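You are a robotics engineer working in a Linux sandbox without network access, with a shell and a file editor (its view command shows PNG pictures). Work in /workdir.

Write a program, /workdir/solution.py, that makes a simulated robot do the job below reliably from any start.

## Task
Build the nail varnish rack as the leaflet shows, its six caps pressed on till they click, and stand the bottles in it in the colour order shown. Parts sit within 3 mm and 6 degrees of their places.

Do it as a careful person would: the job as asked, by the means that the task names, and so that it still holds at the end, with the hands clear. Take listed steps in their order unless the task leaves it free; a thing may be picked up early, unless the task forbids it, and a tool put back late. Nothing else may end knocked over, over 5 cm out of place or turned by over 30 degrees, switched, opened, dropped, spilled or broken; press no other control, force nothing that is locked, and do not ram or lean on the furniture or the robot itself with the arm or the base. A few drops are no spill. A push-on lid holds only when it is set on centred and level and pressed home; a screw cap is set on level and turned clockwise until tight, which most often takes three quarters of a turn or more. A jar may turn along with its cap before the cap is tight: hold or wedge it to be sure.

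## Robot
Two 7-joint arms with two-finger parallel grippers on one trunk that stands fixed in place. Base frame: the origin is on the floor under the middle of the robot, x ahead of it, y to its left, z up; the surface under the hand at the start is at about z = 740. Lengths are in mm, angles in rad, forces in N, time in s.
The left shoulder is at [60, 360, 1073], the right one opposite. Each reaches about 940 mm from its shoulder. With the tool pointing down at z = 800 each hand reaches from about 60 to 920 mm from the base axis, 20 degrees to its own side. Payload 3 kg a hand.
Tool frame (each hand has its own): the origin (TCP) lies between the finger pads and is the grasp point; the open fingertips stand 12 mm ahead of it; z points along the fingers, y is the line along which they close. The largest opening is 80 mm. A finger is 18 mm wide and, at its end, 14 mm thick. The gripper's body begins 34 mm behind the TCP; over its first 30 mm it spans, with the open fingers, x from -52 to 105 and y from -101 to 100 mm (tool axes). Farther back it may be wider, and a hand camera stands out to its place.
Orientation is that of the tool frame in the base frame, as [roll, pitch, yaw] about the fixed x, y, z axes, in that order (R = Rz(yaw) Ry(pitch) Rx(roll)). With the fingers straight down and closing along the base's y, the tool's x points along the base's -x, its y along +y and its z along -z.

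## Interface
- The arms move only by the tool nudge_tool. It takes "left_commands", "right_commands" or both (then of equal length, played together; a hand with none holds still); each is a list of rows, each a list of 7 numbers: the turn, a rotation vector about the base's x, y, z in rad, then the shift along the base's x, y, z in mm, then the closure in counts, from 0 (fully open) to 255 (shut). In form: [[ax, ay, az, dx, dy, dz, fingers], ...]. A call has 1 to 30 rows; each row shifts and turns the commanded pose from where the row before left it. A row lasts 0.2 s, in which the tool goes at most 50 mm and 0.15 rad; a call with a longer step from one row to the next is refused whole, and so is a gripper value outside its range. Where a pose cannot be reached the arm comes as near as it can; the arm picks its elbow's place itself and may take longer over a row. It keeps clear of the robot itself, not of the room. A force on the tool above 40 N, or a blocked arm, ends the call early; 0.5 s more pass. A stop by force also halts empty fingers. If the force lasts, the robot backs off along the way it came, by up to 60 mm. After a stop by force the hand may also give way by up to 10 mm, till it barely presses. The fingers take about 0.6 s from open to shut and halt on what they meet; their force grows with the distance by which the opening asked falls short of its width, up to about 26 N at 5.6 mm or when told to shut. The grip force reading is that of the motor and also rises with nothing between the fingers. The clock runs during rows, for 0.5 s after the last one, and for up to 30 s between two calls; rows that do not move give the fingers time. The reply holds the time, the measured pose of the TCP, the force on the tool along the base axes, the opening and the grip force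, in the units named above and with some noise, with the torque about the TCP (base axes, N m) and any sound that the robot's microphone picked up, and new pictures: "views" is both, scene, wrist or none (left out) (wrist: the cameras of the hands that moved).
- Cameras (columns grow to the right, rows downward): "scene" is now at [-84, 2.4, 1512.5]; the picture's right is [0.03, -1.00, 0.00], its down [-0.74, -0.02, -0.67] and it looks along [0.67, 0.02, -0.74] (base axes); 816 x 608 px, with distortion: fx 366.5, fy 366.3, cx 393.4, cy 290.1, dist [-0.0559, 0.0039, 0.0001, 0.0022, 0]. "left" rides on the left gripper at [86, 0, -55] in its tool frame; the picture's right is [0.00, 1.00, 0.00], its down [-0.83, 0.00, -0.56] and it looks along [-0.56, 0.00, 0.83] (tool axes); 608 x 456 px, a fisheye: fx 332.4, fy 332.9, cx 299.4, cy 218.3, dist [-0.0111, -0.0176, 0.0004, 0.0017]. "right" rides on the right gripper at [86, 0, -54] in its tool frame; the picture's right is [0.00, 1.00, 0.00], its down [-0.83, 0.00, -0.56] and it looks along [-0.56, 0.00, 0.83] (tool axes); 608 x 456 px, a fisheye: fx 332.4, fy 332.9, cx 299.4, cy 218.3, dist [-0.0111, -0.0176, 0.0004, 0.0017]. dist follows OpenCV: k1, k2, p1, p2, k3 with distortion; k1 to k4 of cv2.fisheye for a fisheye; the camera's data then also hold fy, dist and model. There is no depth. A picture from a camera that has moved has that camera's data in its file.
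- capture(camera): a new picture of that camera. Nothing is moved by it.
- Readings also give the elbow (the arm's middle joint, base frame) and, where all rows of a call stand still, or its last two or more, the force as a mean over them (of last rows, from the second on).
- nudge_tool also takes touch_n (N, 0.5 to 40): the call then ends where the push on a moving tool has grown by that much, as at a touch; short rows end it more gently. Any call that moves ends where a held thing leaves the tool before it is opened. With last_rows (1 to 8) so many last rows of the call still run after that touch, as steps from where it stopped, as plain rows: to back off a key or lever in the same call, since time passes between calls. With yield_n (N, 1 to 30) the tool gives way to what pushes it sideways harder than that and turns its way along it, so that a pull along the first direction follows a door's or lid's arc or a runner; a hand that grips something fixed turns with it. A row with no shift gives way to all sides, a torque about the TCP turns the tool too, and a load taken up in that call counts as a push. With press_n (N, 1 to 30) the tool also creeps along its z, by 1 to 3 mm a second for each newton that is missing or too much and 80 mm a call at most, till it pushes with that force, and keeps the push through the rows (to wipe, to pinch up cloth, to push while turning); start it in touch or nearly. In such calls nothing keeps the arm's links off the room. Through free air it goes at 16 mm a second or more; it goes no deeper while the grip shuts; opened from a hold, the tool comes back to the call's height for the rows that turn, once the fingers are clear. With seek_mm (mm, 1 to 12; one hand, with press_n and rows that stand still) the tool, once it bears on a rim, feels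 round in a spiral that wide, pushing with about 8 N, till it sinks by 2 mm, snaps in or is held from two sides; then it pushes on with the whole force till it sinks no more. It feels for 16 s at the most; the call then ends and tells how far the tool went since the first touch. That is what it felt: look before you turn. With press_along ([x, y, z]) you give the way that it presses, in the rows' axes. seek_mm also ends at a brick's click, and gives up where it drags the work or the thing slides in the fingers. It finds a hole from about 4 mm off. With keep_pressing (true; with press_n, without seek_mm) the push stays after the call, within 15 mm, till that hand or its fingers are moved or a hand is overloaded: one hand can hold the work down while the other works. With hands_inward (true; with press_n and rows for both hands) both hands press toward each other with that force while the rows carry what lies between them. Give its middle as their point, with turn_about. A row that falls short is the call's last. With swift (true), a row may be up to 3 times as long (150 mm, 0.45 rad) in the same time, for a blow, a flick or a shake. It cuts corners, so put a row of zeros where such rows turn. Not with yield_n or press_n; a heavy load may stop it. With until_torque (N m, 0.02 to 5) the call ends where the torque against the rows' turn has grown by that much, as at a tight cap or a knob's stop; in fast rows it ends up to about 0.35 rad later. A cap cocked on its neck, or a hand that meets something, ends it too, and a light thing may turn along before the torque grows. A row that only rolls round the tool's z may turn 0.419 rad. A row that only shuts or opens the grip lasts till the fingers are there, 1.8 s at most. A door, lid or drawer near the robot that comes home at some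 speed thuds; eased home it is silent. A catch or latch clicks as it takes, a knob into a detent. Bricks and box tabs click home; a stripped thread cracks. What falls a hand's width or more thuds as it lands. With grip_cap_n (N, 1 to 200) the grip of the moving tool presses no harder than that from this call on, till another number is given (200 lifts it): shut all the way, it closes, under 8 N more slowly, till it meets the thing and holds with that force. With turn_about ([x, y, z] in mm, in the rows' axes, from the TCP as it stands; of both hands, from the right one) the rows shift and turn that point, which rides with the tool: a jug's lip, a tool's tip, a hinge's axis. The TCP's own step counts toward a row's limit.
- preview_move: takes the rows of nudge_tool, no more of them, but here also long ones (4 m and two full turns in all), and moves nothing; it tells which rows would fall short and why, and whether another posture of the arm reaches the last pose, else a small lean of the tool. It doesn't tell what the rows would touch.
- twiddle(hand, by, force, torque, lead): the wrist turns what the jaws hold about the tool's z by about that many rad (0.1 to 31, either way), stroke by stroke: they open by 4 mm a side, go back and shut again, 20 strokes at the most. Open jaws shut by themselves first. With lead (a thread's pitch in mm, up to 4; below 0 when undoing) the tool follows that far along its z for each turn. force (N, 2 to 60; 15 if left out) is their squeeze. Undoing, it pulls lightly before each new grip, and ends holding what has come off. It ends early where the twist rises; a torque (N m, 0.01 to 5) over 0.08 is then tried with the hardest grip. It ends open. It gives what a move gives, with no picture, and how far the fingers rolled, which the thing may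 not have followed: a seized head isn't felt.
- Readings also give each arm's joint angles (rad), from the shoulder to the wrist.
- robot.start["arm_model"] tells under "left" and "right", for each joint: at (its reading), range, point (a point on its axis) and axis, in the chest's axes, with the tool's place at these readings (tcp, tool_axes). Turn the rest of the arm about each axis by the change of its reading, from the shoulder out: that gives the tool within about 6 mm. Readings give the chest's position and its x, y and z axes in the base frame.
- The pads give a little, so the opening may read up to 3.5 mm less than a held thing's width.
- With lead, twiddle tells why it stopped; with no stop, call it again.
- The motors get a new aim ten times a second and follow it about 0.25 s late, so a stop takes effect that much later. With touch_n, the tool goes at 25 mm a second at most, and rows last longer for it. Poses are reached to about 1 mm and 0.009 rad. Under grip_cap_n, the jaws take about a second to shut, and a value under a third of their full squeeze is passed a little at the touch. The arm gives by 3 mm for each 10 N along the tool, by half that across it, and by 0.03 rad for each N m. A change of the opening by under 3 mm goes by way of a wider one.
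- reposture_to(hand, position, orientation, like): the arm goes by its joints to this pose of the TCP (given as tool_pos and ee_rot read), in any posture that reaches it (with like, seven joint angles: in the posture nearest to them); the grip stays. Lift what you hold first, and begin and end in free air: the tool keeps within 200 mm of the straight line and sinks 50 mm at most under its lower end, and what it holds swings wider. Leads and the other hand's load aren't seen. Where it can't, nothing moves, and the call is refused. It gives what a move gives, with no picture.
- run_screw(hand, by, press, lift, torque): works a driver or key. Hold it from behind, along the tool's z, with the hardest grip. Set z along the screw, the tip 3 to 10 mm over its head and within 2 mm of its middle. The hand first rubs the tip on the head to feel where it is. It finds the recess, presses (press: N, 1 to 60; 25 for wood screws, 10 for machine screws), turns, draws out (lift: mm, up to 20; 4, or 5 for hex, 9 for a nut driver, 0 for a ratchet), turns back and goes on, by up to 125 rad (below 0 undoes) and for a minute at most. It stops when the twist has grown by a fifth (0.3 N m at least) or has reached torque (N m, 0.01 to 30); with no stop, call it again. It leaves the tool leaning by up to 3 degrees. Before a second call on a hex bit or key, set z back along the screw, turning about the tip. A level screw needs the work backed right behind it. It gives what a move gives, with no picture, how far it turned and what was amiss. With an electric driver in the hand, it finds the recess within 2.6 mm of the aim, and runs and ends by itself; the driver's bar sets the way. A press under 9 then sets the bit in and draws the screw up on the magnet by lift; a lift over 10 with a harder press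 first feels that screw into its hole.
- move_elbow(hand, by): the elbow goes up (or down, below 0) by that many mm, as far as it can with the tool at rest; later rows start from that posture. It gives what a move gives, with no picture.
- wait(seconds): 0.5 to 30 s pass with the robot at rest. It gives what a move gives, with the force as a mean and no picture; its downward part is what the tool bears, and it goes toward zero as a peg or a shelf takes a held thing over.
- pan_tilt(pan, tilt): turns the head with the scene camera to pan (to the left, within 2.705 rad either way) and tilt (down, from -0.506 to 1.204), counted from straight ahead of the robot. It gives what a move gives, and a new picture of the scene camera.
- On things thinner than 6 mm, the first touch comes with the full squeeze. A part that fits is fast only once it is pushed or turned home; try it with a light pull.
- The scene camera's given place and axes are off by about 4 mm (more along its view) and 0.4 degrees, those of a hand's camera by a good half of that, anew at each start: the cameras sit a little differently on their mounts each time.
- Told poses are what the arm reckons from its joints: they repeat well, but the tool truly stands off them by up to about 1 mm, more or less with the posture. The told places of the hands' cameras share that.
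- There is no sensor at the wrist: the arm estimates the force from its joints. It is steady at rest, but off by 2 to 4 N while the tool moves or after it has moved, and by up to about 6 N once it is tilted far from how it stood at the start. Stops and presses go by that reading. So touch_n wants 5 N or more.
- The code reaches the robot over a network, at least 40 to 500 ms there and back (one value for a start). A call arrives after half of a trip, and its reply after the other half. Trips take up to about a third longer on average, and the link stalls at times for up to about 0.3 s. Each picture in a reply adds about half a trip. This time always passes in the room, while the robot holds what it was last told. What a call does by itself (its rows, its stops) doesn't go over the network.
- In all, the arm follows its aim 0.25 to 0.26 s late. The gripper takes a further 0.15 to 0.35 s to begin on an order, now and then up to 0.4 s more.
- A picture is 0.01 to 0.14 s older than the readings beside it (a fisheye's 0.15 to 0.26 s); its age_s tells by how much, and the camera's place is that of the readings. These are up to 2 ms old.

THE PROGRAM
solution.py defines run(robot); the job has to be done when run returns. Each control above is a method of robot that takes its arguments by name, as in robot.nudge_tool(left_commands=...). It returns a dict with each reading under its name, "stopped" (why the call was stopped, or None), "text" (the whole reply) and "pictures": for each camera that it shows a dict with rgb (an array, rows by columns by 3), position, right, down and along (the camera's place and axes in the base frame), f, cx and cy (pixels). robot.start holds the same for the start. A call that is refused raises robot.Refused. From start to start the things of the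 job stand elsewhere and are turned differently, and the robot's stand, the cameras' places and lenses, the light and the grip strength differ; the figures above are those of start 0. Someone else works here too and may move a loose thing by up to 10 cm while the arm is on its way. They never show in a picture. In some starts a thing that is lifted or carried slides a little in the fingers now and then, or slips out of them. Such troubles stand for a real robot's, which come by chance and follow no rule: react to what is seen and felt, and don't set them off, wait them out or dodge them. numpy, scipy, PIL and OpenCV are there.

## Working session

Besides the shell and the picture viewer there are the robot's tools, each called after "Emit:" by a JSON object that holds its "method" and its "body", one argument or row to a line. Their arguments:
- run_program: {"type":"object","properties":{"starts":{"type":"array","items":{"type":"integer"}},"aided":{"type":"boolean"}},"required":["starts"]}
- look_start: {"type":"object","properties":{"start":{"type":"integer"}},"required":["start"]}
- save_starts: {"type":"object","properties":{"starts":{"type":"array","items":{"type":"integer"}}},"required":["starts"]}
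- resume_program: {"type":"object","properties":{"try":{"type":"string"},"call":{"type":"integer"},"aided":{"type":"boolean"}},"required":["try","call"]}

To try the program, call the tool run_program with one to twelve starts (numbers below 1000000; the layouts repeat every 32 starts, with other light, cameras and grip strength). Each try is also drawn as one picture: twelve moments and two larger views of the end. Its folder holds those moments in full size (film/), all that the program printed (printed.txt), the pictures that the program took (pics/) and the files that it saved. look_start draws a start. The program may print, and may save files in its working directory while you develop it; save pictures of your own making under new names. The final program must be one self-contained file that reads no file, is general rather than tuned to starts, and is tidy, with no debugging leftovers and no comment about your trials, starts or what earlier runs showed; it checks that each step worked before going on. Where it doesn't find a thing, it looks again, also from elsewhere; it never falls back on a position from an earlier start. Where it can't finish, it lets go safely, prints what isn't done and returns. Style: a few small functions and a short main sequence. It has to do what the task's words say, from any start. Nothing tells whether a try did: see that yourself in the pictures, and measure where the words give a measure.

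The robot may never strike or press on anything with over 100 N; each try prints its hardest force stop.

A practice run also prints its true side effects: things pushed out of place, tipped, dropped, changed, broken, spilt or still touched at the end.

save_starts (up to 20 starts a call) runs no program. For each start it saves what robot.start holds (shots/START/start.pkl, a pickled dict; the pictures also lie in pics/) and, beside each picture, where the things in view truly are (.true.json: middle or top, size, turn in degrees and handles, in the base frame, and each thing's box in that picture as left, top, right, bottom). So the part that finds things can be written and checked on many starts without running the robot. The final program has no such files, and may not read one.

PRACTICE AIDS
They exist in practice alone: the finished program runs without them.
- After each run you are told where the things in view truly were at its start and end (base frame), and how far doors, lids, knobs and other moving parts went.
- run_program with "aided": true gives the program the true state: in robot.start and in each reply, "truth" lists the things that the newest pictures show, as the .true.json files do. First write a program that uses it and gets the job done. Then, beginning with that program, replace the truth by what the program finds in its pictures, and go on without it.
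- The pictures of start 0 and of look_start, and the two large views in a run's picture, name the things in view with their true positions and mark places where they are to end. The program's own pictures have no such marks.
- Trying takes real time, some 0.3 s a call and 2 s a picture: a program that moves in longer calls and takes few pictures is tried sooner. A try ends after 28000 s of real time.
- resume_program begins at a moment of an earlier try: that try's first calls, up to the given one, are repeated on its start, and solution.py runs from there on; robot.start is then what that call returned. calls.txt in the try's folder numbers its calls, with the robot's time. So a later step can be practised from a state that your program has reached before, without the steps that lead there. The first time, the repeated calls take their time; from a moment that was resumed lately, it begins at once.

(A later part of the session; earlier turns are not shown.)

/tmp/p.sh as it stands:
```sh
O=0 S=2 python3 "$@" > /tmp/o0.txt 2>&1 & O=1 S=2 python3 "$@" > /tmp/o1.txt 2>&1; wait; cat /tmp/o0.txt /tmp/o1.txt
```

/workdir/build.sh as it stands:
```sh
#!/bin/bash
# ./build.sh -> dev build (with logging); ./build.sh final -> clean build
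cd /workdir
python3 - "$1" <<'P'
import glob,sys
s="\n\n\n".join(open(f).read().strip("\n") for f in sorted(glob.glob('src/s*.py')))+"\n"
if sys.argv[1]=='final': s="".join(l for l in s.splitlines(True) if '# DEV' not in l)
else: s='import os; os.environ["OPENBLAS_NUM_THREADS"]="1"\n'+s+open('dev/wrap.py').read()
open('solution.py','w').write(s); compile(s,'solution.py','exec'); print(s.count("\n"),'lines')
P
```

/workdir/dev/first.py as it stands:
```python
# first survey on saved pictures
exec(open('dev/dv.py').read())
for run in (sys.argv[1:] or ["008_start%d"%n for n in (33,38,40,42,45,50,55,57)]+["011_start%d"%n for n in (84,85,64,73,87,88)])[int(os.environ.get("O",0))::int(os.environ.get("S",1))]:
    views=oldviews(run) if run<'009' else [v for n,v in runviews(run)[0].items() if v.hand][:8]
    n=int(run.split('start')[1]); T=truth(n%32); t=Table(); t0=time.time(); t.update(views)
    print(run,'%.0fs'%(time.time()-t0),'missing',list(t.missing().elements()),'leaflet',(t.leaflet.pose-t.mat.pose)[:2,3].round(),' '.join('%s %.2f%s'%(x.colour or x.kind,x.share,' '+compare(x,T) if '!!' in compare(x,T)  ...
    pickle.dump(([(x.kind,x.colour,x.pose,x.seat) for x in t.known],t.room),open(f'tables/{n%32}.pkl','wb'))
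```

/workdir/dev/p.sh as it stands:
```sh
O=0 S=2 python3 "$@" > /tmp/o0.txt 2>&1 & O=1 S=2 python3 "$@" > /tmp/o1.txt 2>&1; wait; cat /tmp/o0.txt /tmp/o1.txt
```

```bash
cd /workdir && cat src/s5_table.py src/s4_plan.py
```

```text
# ---------------------------------------------------------------- what is known about the table

class Trouble(Exception):
    """A step didn't work."""


def first_of(results):
    return next(filter(None, results), None)


class Table:
    def __init__(self):
        self.mat = self.leaflet = None
        self.base = Thing("base", pose=shift(*AHEAD, TABLE_Z), seat=np.eye(4))
        self.rack, self.loose, self.rails, self.room = [self.base], [], [], []
        self.shunned = []  # tool poses at which something went wrong

    @property
    def known(self):
        return [self.mat, self.leaflet, *self.rack, *self.loose]

    def to_do(self):
        return [part for part in LEAFLET if all(apart(part.pose, thing.seat)[0] > 1 for thing in self.rack)]

    def missing(self):
        wanted, found = (collections.Counter((thing.kind, thing.colour) for thing in things) for things in (self.to_do(), self.loose))
        return wanted - found

    def built(self, parts=LEAFLET):
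        return [part.at(self.base.pose @ part.pose) for part in parts]

    def terrain(self, without=(), extra=()):
        """The rack's shelves count as a little higher, so that the fingertips are still clear when a cap is pressed."""
        higher = [thing.at(shift(z=1.5) @ thing.pose) for thing in self.rack if thing.kind == "shelf"]
        return Terrain(self.room + world_hulls(thing for thing in (*self.rack, *higher, *self.loose, *extra) if thing not in without))

    def update(self, views):
        """Keeps what the pictures show to be still where it was, and searches them for the rest."""
        if not self.leaflet:
            self.mat = find_mat(views) or self.mat
            if not self.mat:
                raise Trouble("the mat isn't in sight")
            self.leaflet = find_leaflet(views, self.mat)
        area = self.mat.pose[:2, 3] + np.array([(-400, -660), (370, 660)])
        if not Search(views, [self.mat, self.leaflet], [self.mat], *area).find_rack(self.rack):
            raise Trouble("the rack's base isn't in sight")
        hints = [*self.loose, *self.built(self.to_do()[:1])]  # the next part may have slid into its place
        self.rack = [thing for thing in self.rack if thing is self.base or not self.unseated(thing, views)]
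        self.loose = [thing for thing in self.loose if locate([thing], views, self.known, self.mat) > SURE]
        for floors in ([self.mat], [self.mat, *(thing for thing in self.rack if not thing.colour)]):
            if self.missing():
                self.gather(Search(views, self.known, floors, *area), hints)
        if len(self.rails) < len(SLOTS) and len(self.rack) == 1:
            self.rails = [thing.pose for thing in self.loose if thing.kind == "side" and thing.pose[2, 2] > 0.9]
            self.room = room_hulls(self.mat, self.leaflet, self.rails)

    def unseated(self, thing, views):
        others = [other for other in self.known if other is not thing]
        views = best_views(views, [thing], others)
        return views and fit([thing], views, others, (1, 1, 1, 1, 1, 1))[1] < 0.25

    def gather(self, search, hints):
        for (kind, colour), count in sorted(self.missing().items(), key=lambda item: -SHAPES[item[0][0]].radius):
            poses = [thing.pose for thing in hints if (thing.kind, thing.colour) == (kind, colour)]
            self.loose += itertools.islice(search.find(kind, colour, poses), count)

    def spots(self, thing, count, keep_free=()):
        radius = {"shelf": 100, "side": 70, "bottle": 40, "cap": 15}[thing.kind]
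        return list(self.terrain([thing], [*self.built(), *keep_free]).free_spots(self.mat, radius, count))

    def way(self, things, goals, without=()):
        """Of some things, the one that gets to a goal most easily and its next transfer; or None."""
        ways = []
        for spots, good_enough in ((0, 0), (3, 2 * HANDLING), (9, 5 * HANDLING)):
            if not any(transfer.cost < good_enough for _, transfer in ways):
                for thing in things:
                    relays = relay_poses(thing.kind, self.spots(thing, spots), thing.pose[2, 2] > 0.8)
                    transfer = plan(self.terrain([thing, *without]), self.mat, thing, goals, relays, self.shunned)
                    ways += [(thing, transfer)] if transfer else []
        return min(ways, key=lambda way: way[1].cost, default=None)

    def places_aside(self, thing, keep_free=()):
        return relay_poses(thing.kind, self.spots(thing, 4, [thing.at(thing.pose), *keep_free]), True)

    def way_aside(self, thing, keep_free=()):
        return self.way([thing], self.places_aside(thing, keep_free))

    def way_to_unblock(self, thing, goals, depth=2):
        """The transfer that takes a neighbour away which keeps a thing from its goals, or else the neighbour's own
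        hindrance; or None."""
        crowded = np.vstack([thing.points, goals[0][:3, 3]]) if goals else thing.points
        near = sorted((other for other in self.loose if other is not thing), key=lambda other: norm(crowded - other.middle, axis=1).min())[:6]
        if not depth or not self.way([thing], goals, near):
            return None
        for other in near[::-1]:
            if self.way([thing], goals, set(near) - {other}):
                near.remove(other)
        return first_of(map(self.way_aside, near)) or first_of(self.way_to_unblock(other, self.places_aside(other), depth - 1) for other in near)

    def overlook_neighbours(self, thing):
        """Forgets the caps and lying bottles beside a thing, which the fingers can push away."""
        self.loose = [other for other in self.loose if other is thing or not other.colour
                      or norm(other.middle - thing.middle) > 70 or other.middle[2] > TABLE_Z + 30]

    def litter(self):
        """The loose things on the rack."""
        space = Thing("space", pose=self.base.pose, shape=Shape([(0, 0, 75, 105, 0, 200)], step=500))
        return [thing for thing in self.loose if space.holds(thing.points).any()]

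    def traps_litter(self):
        """Tells whether parts that can be lifted off again keep the hands from something on the rack."""
        parts = list(itertools.takewhile(lambda part: part.kind not in ("cap", "base"), self.rack[::-1]))
        return parts and any(self.way([thing], self.places_aside(thing), parts) for thing in self.litter())

    def hemmed_in(self):
        """The things that lie on the rack, and those that the hands would hardly get at beside it when their turn comes."""
        yield from self.litter()
        for thing in self.loose:
            last = max(index for index, part in enumerate(LEAFLET) if str(part) == str(thing))
            now, then = (grasp_costs(self.terrain(self.loose, parts), thing.kind, levelled(thing))[0].min()
                         for parts in ([], self.built(LEAFLET[:last])))
            if then > now + 2.5 and thing.kind != "side":
                yield thing

    def best_push(self):
        """Where the bare base stands ill: the hand and the tool's path that push it to a better site, and the lane
        that has to be free for that. Else None."""
        best, least = None, site_cost(self.mat, self.base) - HANDLING
        movable = [thing for thing in self.loose if thing.kind != "side"]
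        fixed = self.terrain([self.base, *movable])
        for direction in np.array([(1, 0), (-1, 0), (0, 1), (0, -1)]):
            for distance in range(20, 300, 20):
                base = self.base.at(settled(self.mat, self.base.at(self.base.pose @ shift(*direction * distance))))
                if fixed.headroom(base.points * (1, 1, 0) + (TABLE_Z + MAT_TOP + 1) * UP)[1] < 0:
                    break
                cost = site_cost(self.mat, base) + distance / 50
                if cost < least:
                    lane = Thing("lane", pose=base.pose @ shift(*-direction * distance / 2),
                                 shape=Shape([(0, 0, *120 + abs(direction) * distance / 2, -10, 120)], step=500))
                    cost += HANDLING * sum(lane.holds(thing.points).any() for thing in movable)
                    for hand, path in itertools.product(HANDS, push_paths(self.mat, self.base, direction, distance)):
                        total = cost + fixed.cost(hand, path, 80).max() if cost < least else np.inf
                        if total < least - 0.05:
                            best, least = (hand, path, lane), total
        return best
# ---------------------------------------------------------------- planning

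SHOULDERS = {"left": np.array([60.0, 360, 1073]), "right": np.array([60.0, -360, 1073])}
UPPER_ARM, FOREARM = 326.6, 392.8
PARKS = {hand: shift(380, SHOULDERS[hand][1], 1080) @ DOWN for hand in HANDS}
PLAY = 12  # by how much the jaws open wider than what they take
HANDLING = 3.0  # the cost of one pick and place


def corner(a, b, opposite):
    return np.arccos(np.minimum((a ** 2 + b ** 2 - opposite ** 2) / (2 * a * b), 1))


def posture(hand, poses):
    """For tool poses, with the elbow up: the middles of the balls that cover the wrist and forearm, rough joint
    angles (counted as on the right arm), and the strain on the arm, which is infinite where it can't reach."""
    shoulder, x, z = SHOULDERS[hand], poses[:, :3, 0], poses[:, :3, 2]
    flange = poses[:, :3, 3] - 207 * z
    forearm, square = unit((flange - shoulder) * (1, 1, 0)), 1
    for _ in range(3):
        axis = unit(np.cross(z, forearm))
        link = np.cross(axis, z)
        wrist = flange - 88 * link
        stretch, out = norm(wrist - shoulder, axis=1), unit((wrist - shoulder) * (1, 1, 0))
        drop = np.arcsin((shoulder - wrist)[:, 2] / stretch)
        slope = (drop + corner(stretch, FOREARM, UPPER_ARM))[:, None]
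        forearm = out * np.cos(slope - 0.15) - UP * np.sin(slope - 0.15)
        square = np.minimum(square, (axis * np.cross(out, UP)).sum(1))
    to_elbow = UP * np.sin(slope) - out * np.cos(slope)
    balls = np.stack([flange + 55 * z, flange, wrist - 70 * axis, wrist, wrist + 70 * axis,
                      wrist + 100 * to_elbow, wrist + 200 * to_elbow], 1)
    to_other_hand = norm(balls[..., :2] - PARKS[hand][:2, 3] * (1, -1), axis=-1).min(1)
    easy = -np.sign(shoulder[1]) * np.pi / 4
    roll = wrap(np.arctan2((x * axis).sum(1), -(x * link).sum(1)), easy)
    lean, twist = drop - corner(stretch, UPPER_ARM, FOREARM) + 1.315, -np.sign(axis[:, 2]) * np.arccos(square.clip(-1, 1))
    joints = np.c_[np.arctan2(out[:, 1], out[:, 0]), lean, 0 * lean, slope[:, 0] - lean + 1.782, twist,
                   np.arccos((z * forearm).sum(1).clip(-1, 1)) - 0.362, -roll]
    strains = np.array([ramp(stretch, 685, 718), ramp(stretch, 712, 718), ramp(stretch, 320, 300), ramp(square, 0.7, 0.3),
                        ramp(abs(roll - easy), 2.3, 2.65), ramp(to_other_hand, 330, 210)])
    return balls, joints, np.where(strains.max(0) < 1, 1.5 * strains.sum(0) + 0.03 * roll ** 2, np.inf)


@functools.cache
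def hand_points(gap):
    """Points on the surface of the hand, of its camera and of what stands out at its back."""
    extras = Shape([(79, 0, 20, 23, -90, -44), (83, 0, 24, 23, -90, -56), (-42, 0, 10, 100, -56, -42)], step=50)
    points = []
    for low, high in hand_shape(gap).boxes + extras.boxes:
        box = np.array(list(itertools.product(*(np.linspace(a, b, int((b - a) / 8) + 2) for a, b in zip(low, high)))))
        points.append(box[((box == low) & (1, 1, 0) | (box == high)).any(1)])
    return np.float32(np.vstack(points))


BALL = np.float32([turn(z=2.4 * i)[:3, :3] @ turn(y=1.5 * (i / 60) ** 0.5)[:3, 2] * -58 for i in range(60)])


def world_hulls(things):
    return [carry(thing.pose, hull) for thing in things for hull in thing.shape.hulls]


def room_hulls(mat, leaflet, rail_poses):
    """The mat, the walls, the shirts, the table's edge, the leaflet and the low rails that the sides stand in."""
    walls = Shape([(670, 0, 300, 1500, 0, 900), (0, -945, 900, 300, 0, 900), (0, 950, 500, 300, 0, 60),
                   (-510, 0, 100, 900, 0, 8)], step=500)
    rails = Shape([(0, 0, 48, 10, 0, 8)], step=50)
    board = [carry(leaflet.pose, np.array([[0, y, z] for y in (-212, 212) for z in (up, up + 4)])) for up in range(0, 300, 4)]
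    return (world_hulls([mat, Thing("walls", pose=mat.pose, shape=walls), *(Thing("rails", "", pose, rails) for pose in rail_poses)])
            + [np.r_[strip, strip + (200, 0, 0)] for strip in board])


class Terrain:
    """Height maps of what the hand has to keep off, widened by a small, a middling and a large margin."""

    ORIGIN = np.array([0, -1000])

    def __init__(self, hulls):
        self.maps = np.zeros((3, 1200, 2000), np.int16)
        for hull in sorted(hulls, key=lambda hull: hull[:, 2].max()):
            outline = cv2.convexHull(np.int32((hull[:, :2] - self.ORIGIN).round())[:, ::-1].copy())
            top = round(hull[:, 2].max() - TABLE_Z)
            for heights, margin in zip(self.maps, (2, 5, 10)):
                cv2.fillConvexPoly(heights, outline, top)
                cv2.polylines(heights, [outline], True, top, 2 * margin if top > MAT_TOP + 1 else 2)

    def headroom(self, points):
        """How high each set of points is above each map."""
        cells = np.clip(np.int32(points[..., :2] - self.ORIGIN + 0.5), 0, np.array(self.maps.shape[1:]) - 1)
        cells = cells[..., 0] * self.maps.shape[2] + cells[..., 1]
        return np.array([(points[..., 2] - heights.take(cells)).min(-1) for heights in self.maps]) - TABLE_Z

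    def hand_room(self, hand, poses, gap, load=np.zeros((0, 3))):
        poses = np.float32(poses)
        points = np.float32(np.r_[hand_points(round(gap)), load]) @ poses[:, :3, :3].transpose(0, 2, 1) + poses[:, None, :3, 3]
        arm = (posture(hand, poses)[0][:, :, None] + BALL).reshape(len(poses), -1, 3)
        return np.minimum(self.headroom(points), self.headroom(arm)[2])

    def admits(self, hand, pose, gap, leeway):
        nearer = shift(*leeway * unit(SHOULDERS[hand] - pose[:3, 3])) @ pose
        return np.isfinite(posture(hand, nearer[None])[2][0]) and self.hand_room(hand, pose[None], gap)[0, 0] > -leeway

    def cost(self, hand, poses, gap):
        """How awkward tool poses are, and how poor the camera's view from low down; infinite where the arm can't
        reach or would touch something."""
        cost = posture(hand, poses)[2] + (np.arccos(np.minimum(-poses[:, 2, 2], 1)) / 0.55) ** 2 + ramp(poses[:, 2, 0], -0.1, -0.6)
        reached = np.isfinite(cost)
        if reached.any():
            room = self.hand_room(hand, poses[reached], gap)
            cost[reached] += np.select(room < 0.7, (np.inf, 3, 0.8))
        return cost

    def free_spots(self, mat, radius, count):
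        """Level places with room around them, best those that both hands reach with ease."""
        room = cv2.distanceTransform(np.uint8(self.maps[0] <= MAT_TOP + 1), cv2.DIST_L2, 3)
        spots = np.array(list(itertools.product(range(int(mat.pose[0, 3]) - 330, 720, 10), range(-400, 401, 10), [0])))
        around = spots[:, None] + (radius + 12) * np.array([[1, 1, 0], [1, -1, 0], [-1, 1, 0], [-1, -1, 0]])
        room = room[tuple((spots[:, :2] - self.ORIGIN).T)] - radius
        score = np.minimum(room, 100) - 0.2 * norm(spots - (480, 0, 0), axis=1)
        score[(room < 12) | (np.ptp(ground([mat], around), axis=1) > 0) & (radius < 100)] = -np.inf
        for _ in range(count):
            spot = spots[np.argmax(score)]
            if np.isfinite(score.max()):
                yield shift(*spot[:2], ground([mat], spot))
            score[norm(spots - spot, axis=1) < 130] = -np.inf


def grasps(points, width, tilts, aheads=(0,), turns=(np.eye(4),), play=PLAY, cost=0.0):
    """Tool poses in a thing's frame, each with the width between the jaws, their opening and a cost."""
    return [(shift(*point) @ turned @ DOWN @ turn(y=tilt * DEG) @ shift(z=-ahead), width, width + play,
             cost + 0.03 * norm(np.subtract(point, points[0])) + 0.04 * (ahead - aheads[0]) ** 2)
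            for point, turned, ahead in itertools.product(points, turns, aheads) for tilt in {*tilts, *np.negative(tilts)}]


ACROSS, ENDWISE = (turn(z=np.pi / 2), turn(z=-np.pi / 2)), (turn(x=np.pi / 2), turn(x=-np.pi / 2))
ASKEW = [turn(y=np.pi / 2) @ turn(z=i * np.pi / 8) for i in range(16) if i % 4]
GRASPS = {
    "side": grasps([(33, 0, 76)], 10, (0, 10, 20, 30), (4,), (np.eye(4), turn(z=np.pi)))
    + grasps([(46, 0, 68), (46, 0, 64)], 46, (45, 50, 70, 90, 110, 120), (10, 13, 16, 18), ACROSS, play=6, cost=4)
    + grasps([(-14, 0, 27)], 54, (0, 20), (10, 13), ENDWISE, play=8, cost=5),
    "shelf": grasps([(0, y, 6.5) for y in (0, -24, 24, -48, 48)], 44, (0, 10, 20, 30), (8, 10, 12), ACROSS[:1])
    + grasps([(0, 24, 8.5), (0, -24, 8.5)], 16, (0,), (9.5,), play=18, cost=2.5),
    "cap": grasps([(0, 0, 7)], 16, (0, 10, 20, 30, 40, 50, 60, 75, 90, 105, 120, 135, 150, 165, 180), (8, 10, 12, 13.5))
    + grasps([(0, 0, 7)], 16, (0, 20, 75, 90, 105, 160, 180), (15.5,), cost=4) + grasps([(0, 0, 7)], 14, (0,), (7, 11, 14), ENDWISE, cost=1)
    + grasps([(0, 0, 7)], 18, (22,), (12, 15), ASKEW, play=10, cost=10),
    "bottle": grasps([(0, 0, 57)], 18, (0, 10, 20, 30, 45, 55, 70, 90), (0, 8)) + grasps([(0, 0, 67)], 17.5, (40, 50), (7, 10), cost=3.5)
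    + grasps([(0, 0, 17)], 30, (45, 60, 75, 90, 105, 120, 130), (2, 7), cost=0.2)
    + grasps([(0, 0, 17)], 30, (60, 75, 105, 120), (11.5,), play=5, cost=6) + grasps([(0, 0, 38)], 76, (0,), (2, 9), ENDWISE, play=4, cost=8),
}
SYMMETRY = {"side": 1, "shelf": 2, "cap": 24, "bottle": 24}


def grasp_costs(terrain, kind, pose):
    """For each hand and grasp, the least cost of holding a thing in a pose, and the tool's pose for that."""
    holds, _, gaps, extras = (np.array(part) for part in zip(*GRASPS[kind]))
    tools = np.array([pose @ turn(z=2 * np.pi * i / SYMMETRY[kind]) @ holds for i in range(SYMMETRY[kind])])
    costs = np.full((len(HANDS), *tools.shape[:2]), np.inf)
    for cost, hand in zip(costs, HANDS):
        for gap in set(gaps):
            usable = (tools[..., 2, 2] < -0.6) & (abs(tools[..., 2, 1]) < 0.22) & (gaps == gap)
            cost[usable] = terrain.cost(hand, tools[usable], gap) + 20 * tools[usable][:, 2, 1] ** 2
    return costs.min(1) + extras / 2, tools[costs.argmin(1), np.arange(len(holds))]


@dataclass
class Transfer:
    hand: str
    width: float
    gap: float
    grasp: np.ndarray  # the tool in the thing's frame
    target: np.ndarray  # the thing's pose afterwards
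    final: bool
    cost: float


def plan(terrain, mat, thing, goals, relays, shunned):
    """The first pick and place of the easiest way to one of the goals, with changes of grip at relays.
    Tool poses like the shunned ones cost more."""
    poses = [levelled(thing), *goals, *relays]
    if np.isinf(grasp_costs(terrain, thing.kind, poses[0])[0]).all():
        return None
    costs, tools = (np.array(part) for part in zip(*(grasp_costs(terrain, thing.kind, pose) for pose in poses)))
    for tool in shunned:
        costs += 3 * np.exp(-(norm((tools - tool)[..., :3, :] / (0.5, 0.5, 0.5, 30), axis=(-2, -1)) ** 2))
    rests = [0] + [np.argmin(norm(poses - settled(mat, thing.at(pose)), axis=(1, 2))) for pose in poses[1:]]
    pairs = costs[rests, None] + costs + HANDLING
    steps, remaining = pairs.min((2, 3)), np.r_[np.inf, np.zeros(len(goals)), np.full(len(relays), np.inf)]
    for _ in range(4):
        remaining[1:] = np.minimum(remaining, (steps + remaining).min(1))[1:]
    stop = np.argmin(steps[0] + remaining)
    if np.isinf(steps[0, stop] + remaining[stop]):
        return None
    hand, index = np.unravel_index(np.argmin(pairs[0, stop]), costs.shape[1:])
    grasp = inv(thing.pose) @ tools[0, hand, index]
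    return Transfer(HANDS[hand], *GRASPS[thing.kind][index][1:3], grasp, tools[stop, hand, index] @ inv(grasp),
                    stop <= len(goals), steps[0, stop] + remaining[stop])


def relay_poses(kind, spots, upright=False):
    """Poses in which a thing can be put down. A cap that is let go leaning a little falls into place."""
    rests = RESTS[kind][:1 if upright else None]
    rests = rests + [resting(kind, 0, tilt * DEG) for tilt in (18, 105) if kind == "cap" and not upright]
    turns = [1 if SYMMETRY[kind] > 2 and abs(rest[2, 2]) > 0.99 else 8 for rest in rests]
    return [spot @ turn(z=2 * np.pi * i / count) @ rest for spot in spots for rest, count in zip(rests, turns) for i in range(count)]


def site_cost(mat, base):
    """How ill the base stands for building on it: rocking on the mat's edge, or far from the shoulders."""
    seats = carry(base.pose, np.array([part.pose[:3, 3] for part in LEAFLET]))
    inside, outside = ((abs(carry(inv(mat.pose), points)) - mat.shape.high)[:, :2].max(1)
                       for points in (0.7 * seats + 0.3 * base.middle, base.points))
    reach = np.min([norm((seats - shoulder)[:, :2], axis=1) for shoulder in SHOULDERS.values()], axis=0).max()
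    return 25 * ramp(max(-inside.max(), outside.min()), 15, -15) + 0.3 * max(reach - 800, 0)


def push_paths(mat, base, direction, distance):
    """The tool's paths for pushing the base along one of its axes with open fingers: along x at the plate's
    trailing edge, along y at the wall of the leading slot."""
    wall, lift = (79, 17) if direction[1] else (-80, 2)
    frame = shift(*base.middle[:2]) @ turn(z=heading(base.pose) + np.arctan2(direction[1], direction[0]))
    for aside, spin, tilt in itertools.product((0, 20, -20), (0, 180), (0, 15, -15, 30, -30)):
        tool = turn(z=spin * DEG) @ DOWN @ turn(y=tilt * DEG)
        tips = carry(tool, np.array(list(itertools.product((-9, 9), (-54, 54), (-2, 12.2)))))
        spots = [frame @ shift(wall - 12 - tips[:, 0].max() + ahead, aside) for ahead in range(0, distance + 11, 10)]
        yield np.array([shift(z=ground([mat], carry(spot, tips[:, None] + 15 * RING)).max() + lift - tips[:, 2].min()) @ spot @ tool
                        for spot in spots])


def sweep(hand, start, goal, step):
    """Tool poses on the straight way from start to goal, rolling the way that the wrist can."""
    ends = []
    for pose, roll in zip((start, goal), -posture(hand, np.array([start, goal]))[1][:, 6]):
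        lean = unit(np.cross(pose[:3, 2], UP)) * np.arccos(min(-pose[2, 2], 1))
        x, y, _ = pose[:3, 3] - SHOULDERS[hand]
        ends.append(np.r_[pose[:3, 3], lean, wrap(heading(turn(*-lean) @ pose @ DOWN), np.arctan2(y, x) + roll)])
    way = ends[1] - ends[0]
    count = int(max(norm(way[:3]) / step, (3 * norm(way[3:6]) + abs(way[6])) / 0.14)) + 1
    return [shift(*at[:3]) @ turn(*at[3:6]) @ turn(z=at[6]) @ DOWN for at in np.linspace(*ends, count + 1)[1:]]


def raised(pose, z):
    return shift(z=max(0, z - pose[2, 3])) @ pose


def route(terrain, hand, start, goal, gap, load):
    """The bends of the lowest clear way from above the start to above the goal."""
    routes = []
    for detour in (0, 80, 160):
        bends = [shift(*detour * unit((np.array([450, 0, 0]) - pose[:3, 3]) * (1, 1, 0))) @ pose for pose in (start, goal) if detour]
        bends = [start, *bends, goal]
        poses = np.array([start] + [pose for a, b in zip(bends, bends[1:]) for pose in sweep(hand, a, b, 12)])
        z = (poses[:, 2, 3] - terrain.hand_room(hand, poses, gap, load)[2]).max() + 25
        routes.append((max(z, min(start[2, 3], goal[2, 3])) + detour, [raised(pose, min(z, 1100)) for pose in bends]))
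    return min(routes, key=lambda pair: pair[0])[1]
```

```bash
cd /workdir && cp -r src old/src_v5 && ./build.sh && bash dev/p.sh dev/first.py | cut -c1-330
```

```text
1556 lines
008_start33 42s missing [] leaflet [171. 325.] leaflet 0.59 base 0.53 shelf 0.72 shelf 0.65 shelf 0.80 side 0.57 side 0.56 red 0.56 orange 0.49 yellow 0.55 green 0.61 teal 0.60 blue 0.78 purple 0.53 pink 0.79 white 0.54 gold 0.47 gold 0.57 gold 0.60 gold 0.61 gold 0.66 gold 0.61
008_start40 43s missing [] leaflet [185. 317.] leaflet 0.60 base 0.54 shelf 0.69 shelf 0.63 shelf 0.58 side 0.57 side 0.56 red 0.71 orange 0.74 yellow 0.61 green 0.84 teal 0.63 blue 0.71 purple 0.58 pink 0.59 white 0.60 gold 0.54 gold 0.46 gold 0.53 gold 0.53 gold 0.61 gold 0.56
008_start45 30s missing [] leaflet [168. 350.] leaflet 0.55 base 0.61 shelf 0.70 shelf 0.65 shelf 0.66 side 0.56 side 0.54 red 0.66 orange 0.67 yellow 0.64 green 0.61 teal 0.65 blue 0.89 purple 0.66 pink 0.54 white 0.58 gold 0.58 gold 0.64 gold 0.64 gold 0.62 gold 0.72 gold 0.72
008_start55 62s missing [] leaflet [185. 358.] leaflet 0.58 base 0.47 shelf 0.75 shelf 0.65 shelf 0.56 side 0.57 side 0.56 red 0.53 orange 0.66 yellow 0.59 green 0.57 teal 0.86 blue 0.61 purple 0.48 pink 0.57 white 0.49 gold 0.30 gold 0.49 gold 0.54 gold 0.56 gold 0.57 gold 0.56
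011_start84 45s missing [] leaflet [180. 305.] leaflet 0.65 base 0.63 shelf 0.70 shelf 0.71 shelf 0.65 side 0.62 side 0.60 red 0.61 orange 0.70 yellow 0.69 green 0.69 teal 0.80 blue 0.76 purple 0.61 pink 0.79 white 0.71 gold 0.63 gold 0.63 gold 0.60 gold 0.64 gold 0.73 gold 0.71
011_start64 43s missing [] leaflet [183. 340.] leaflet 0.71 base 0.58 shelf 0.85 shelf 0.61 shelf 0.65 side 0.61 side 0.65 red 0.70 orange 0.70 yellow 0.68 green 0.69 teal 0.63 blue 0.82 purple 0.73 pink 0.84 white 0.69 gold 0.56 gold 0.49 gold 0.55 gold 0.51 gold 0.78 gold 0.72
011_start87 37s missing [] leaflet [184. 356.] leaflet 0.70 base 0.71 shelf 0.86 shelf 0.85 shelf 0.78 side 0.64 side 0.63 red 0.73 orange 0.71 yellow 0.73 green 0.74 teal 0.85 blue 0.84 purple 0.76 pink 0.76 white 0.76 gold 0.61 gold 0.60 gold 0.69 gold 0.74 gold 0.80 gold 0.69
008_start38 31s missing [] leaflet [178. 323.] leaflet 0.56 base 0.62 shelf 0.65 shelf 0.65 shelf 0.54 side 0.59 side 0.56 red 0.71 orange 0.65 yellow 0.68 green 0.74 teal 0.68 blue 0.81 purple 0.65 pink 0.64 white 0.72 gold 0.57 gold 0.54 gold 0.46 [ 3.6  2.1 -3. ] tilt-17 !!!! gold 0.57 gold 0.58 gold 0.59
008_start42 29s missing [] leaflet [181. 271.] leaflet 0.66 base 0.68 shelf 0.74 shelf 0.83 shelf 0.67 side 0.63 side 0.58 red 0.75 orange 0.81 yellow 0.71 green 0.79 teal 0.67 blue 0.78 purple 0.60 pink 0.71 white 0.60 gold 0.63 gold 0.58 gold 0.71 gold 0.56 [ 1.  -2.4  0.3] tilt-76 !!!! gold 0.73 gold 0.53
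008_start50 32s missing [] leaflet [174. 379.] leaflet 0.65 base 0.57 shelf 0.70 shelf 0.82 shelf 0.62 side 0.63 side 0.63 red 0.67 orange 0.71 yellow 0.72 green 0.76 teal 0.80 blue 0.70 purple 0.71 pink 0.68 white 0.63 gold 0.53 gold 0.52 gold 0.74 gold 0.78 gold 0.71 gold 0.65
008_start57 29s missing [] leaflet [173. 330.] leaflet 0.56 base 0.54 shelf 0.67 shelf 0.61 shelf 0.75 side 0.61 side 0.57 red 0.77 orange 0.81 yellow 0.68 green 0.69 teal 0.79 blue 0.68 purple 0.69 pink 0.75 white 0.67 gold 0.53 gold 0.58 gold 0.63 gold 0.60 gold 0.62 gold 0.54
011_start85 38s missing [] leaflet [184. 329.] leaflet 0.69 base 0.61 shelf 0.85 shelf 0.81 shelf 0.71 side 0.66 side 0.58 red 0.74 orange 0.83 yellow 0.75 green 0.77 teal 0.66 blue 0.83 purple 0.80 pink 0.73 white 0.63 gold 0.44 gold 0.57 gold 0.61 gold 0.61 gold 0.64 gold 0.79
011_start73 38s missing [] leaflet [178. 330.] leaflet 0.75 base 0.69 shelf 0.78 shelf 0.73 shelf 0.82 side 0.63 side 0.63 red 0.76 orange 0.77 yellow 0.73 green 0.61 teal 0.84 blue 0.87 purple 0.77 pink 0.70 white 0.73 gold 0.59 gold 0.73 gold 0.60 gold 0.67 gold 0.72 gold 0.82
011_start88 38s missing [] leaflet [168. 340.] leaflet 0.60 base 0.59 shelf 0.81 shelf 0.86 shelf 0.69 side 0.63 side 0.57 red 0.65 orange 0.65 yellow 0.84 green 0.73 teal 0.76 blue 0.77 purple 0.75 pink 0.63 white 0.70 gold 0.62 gold 0.60 gold 0.66 gold 0.60 gold 0.68 gold 0.77
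```

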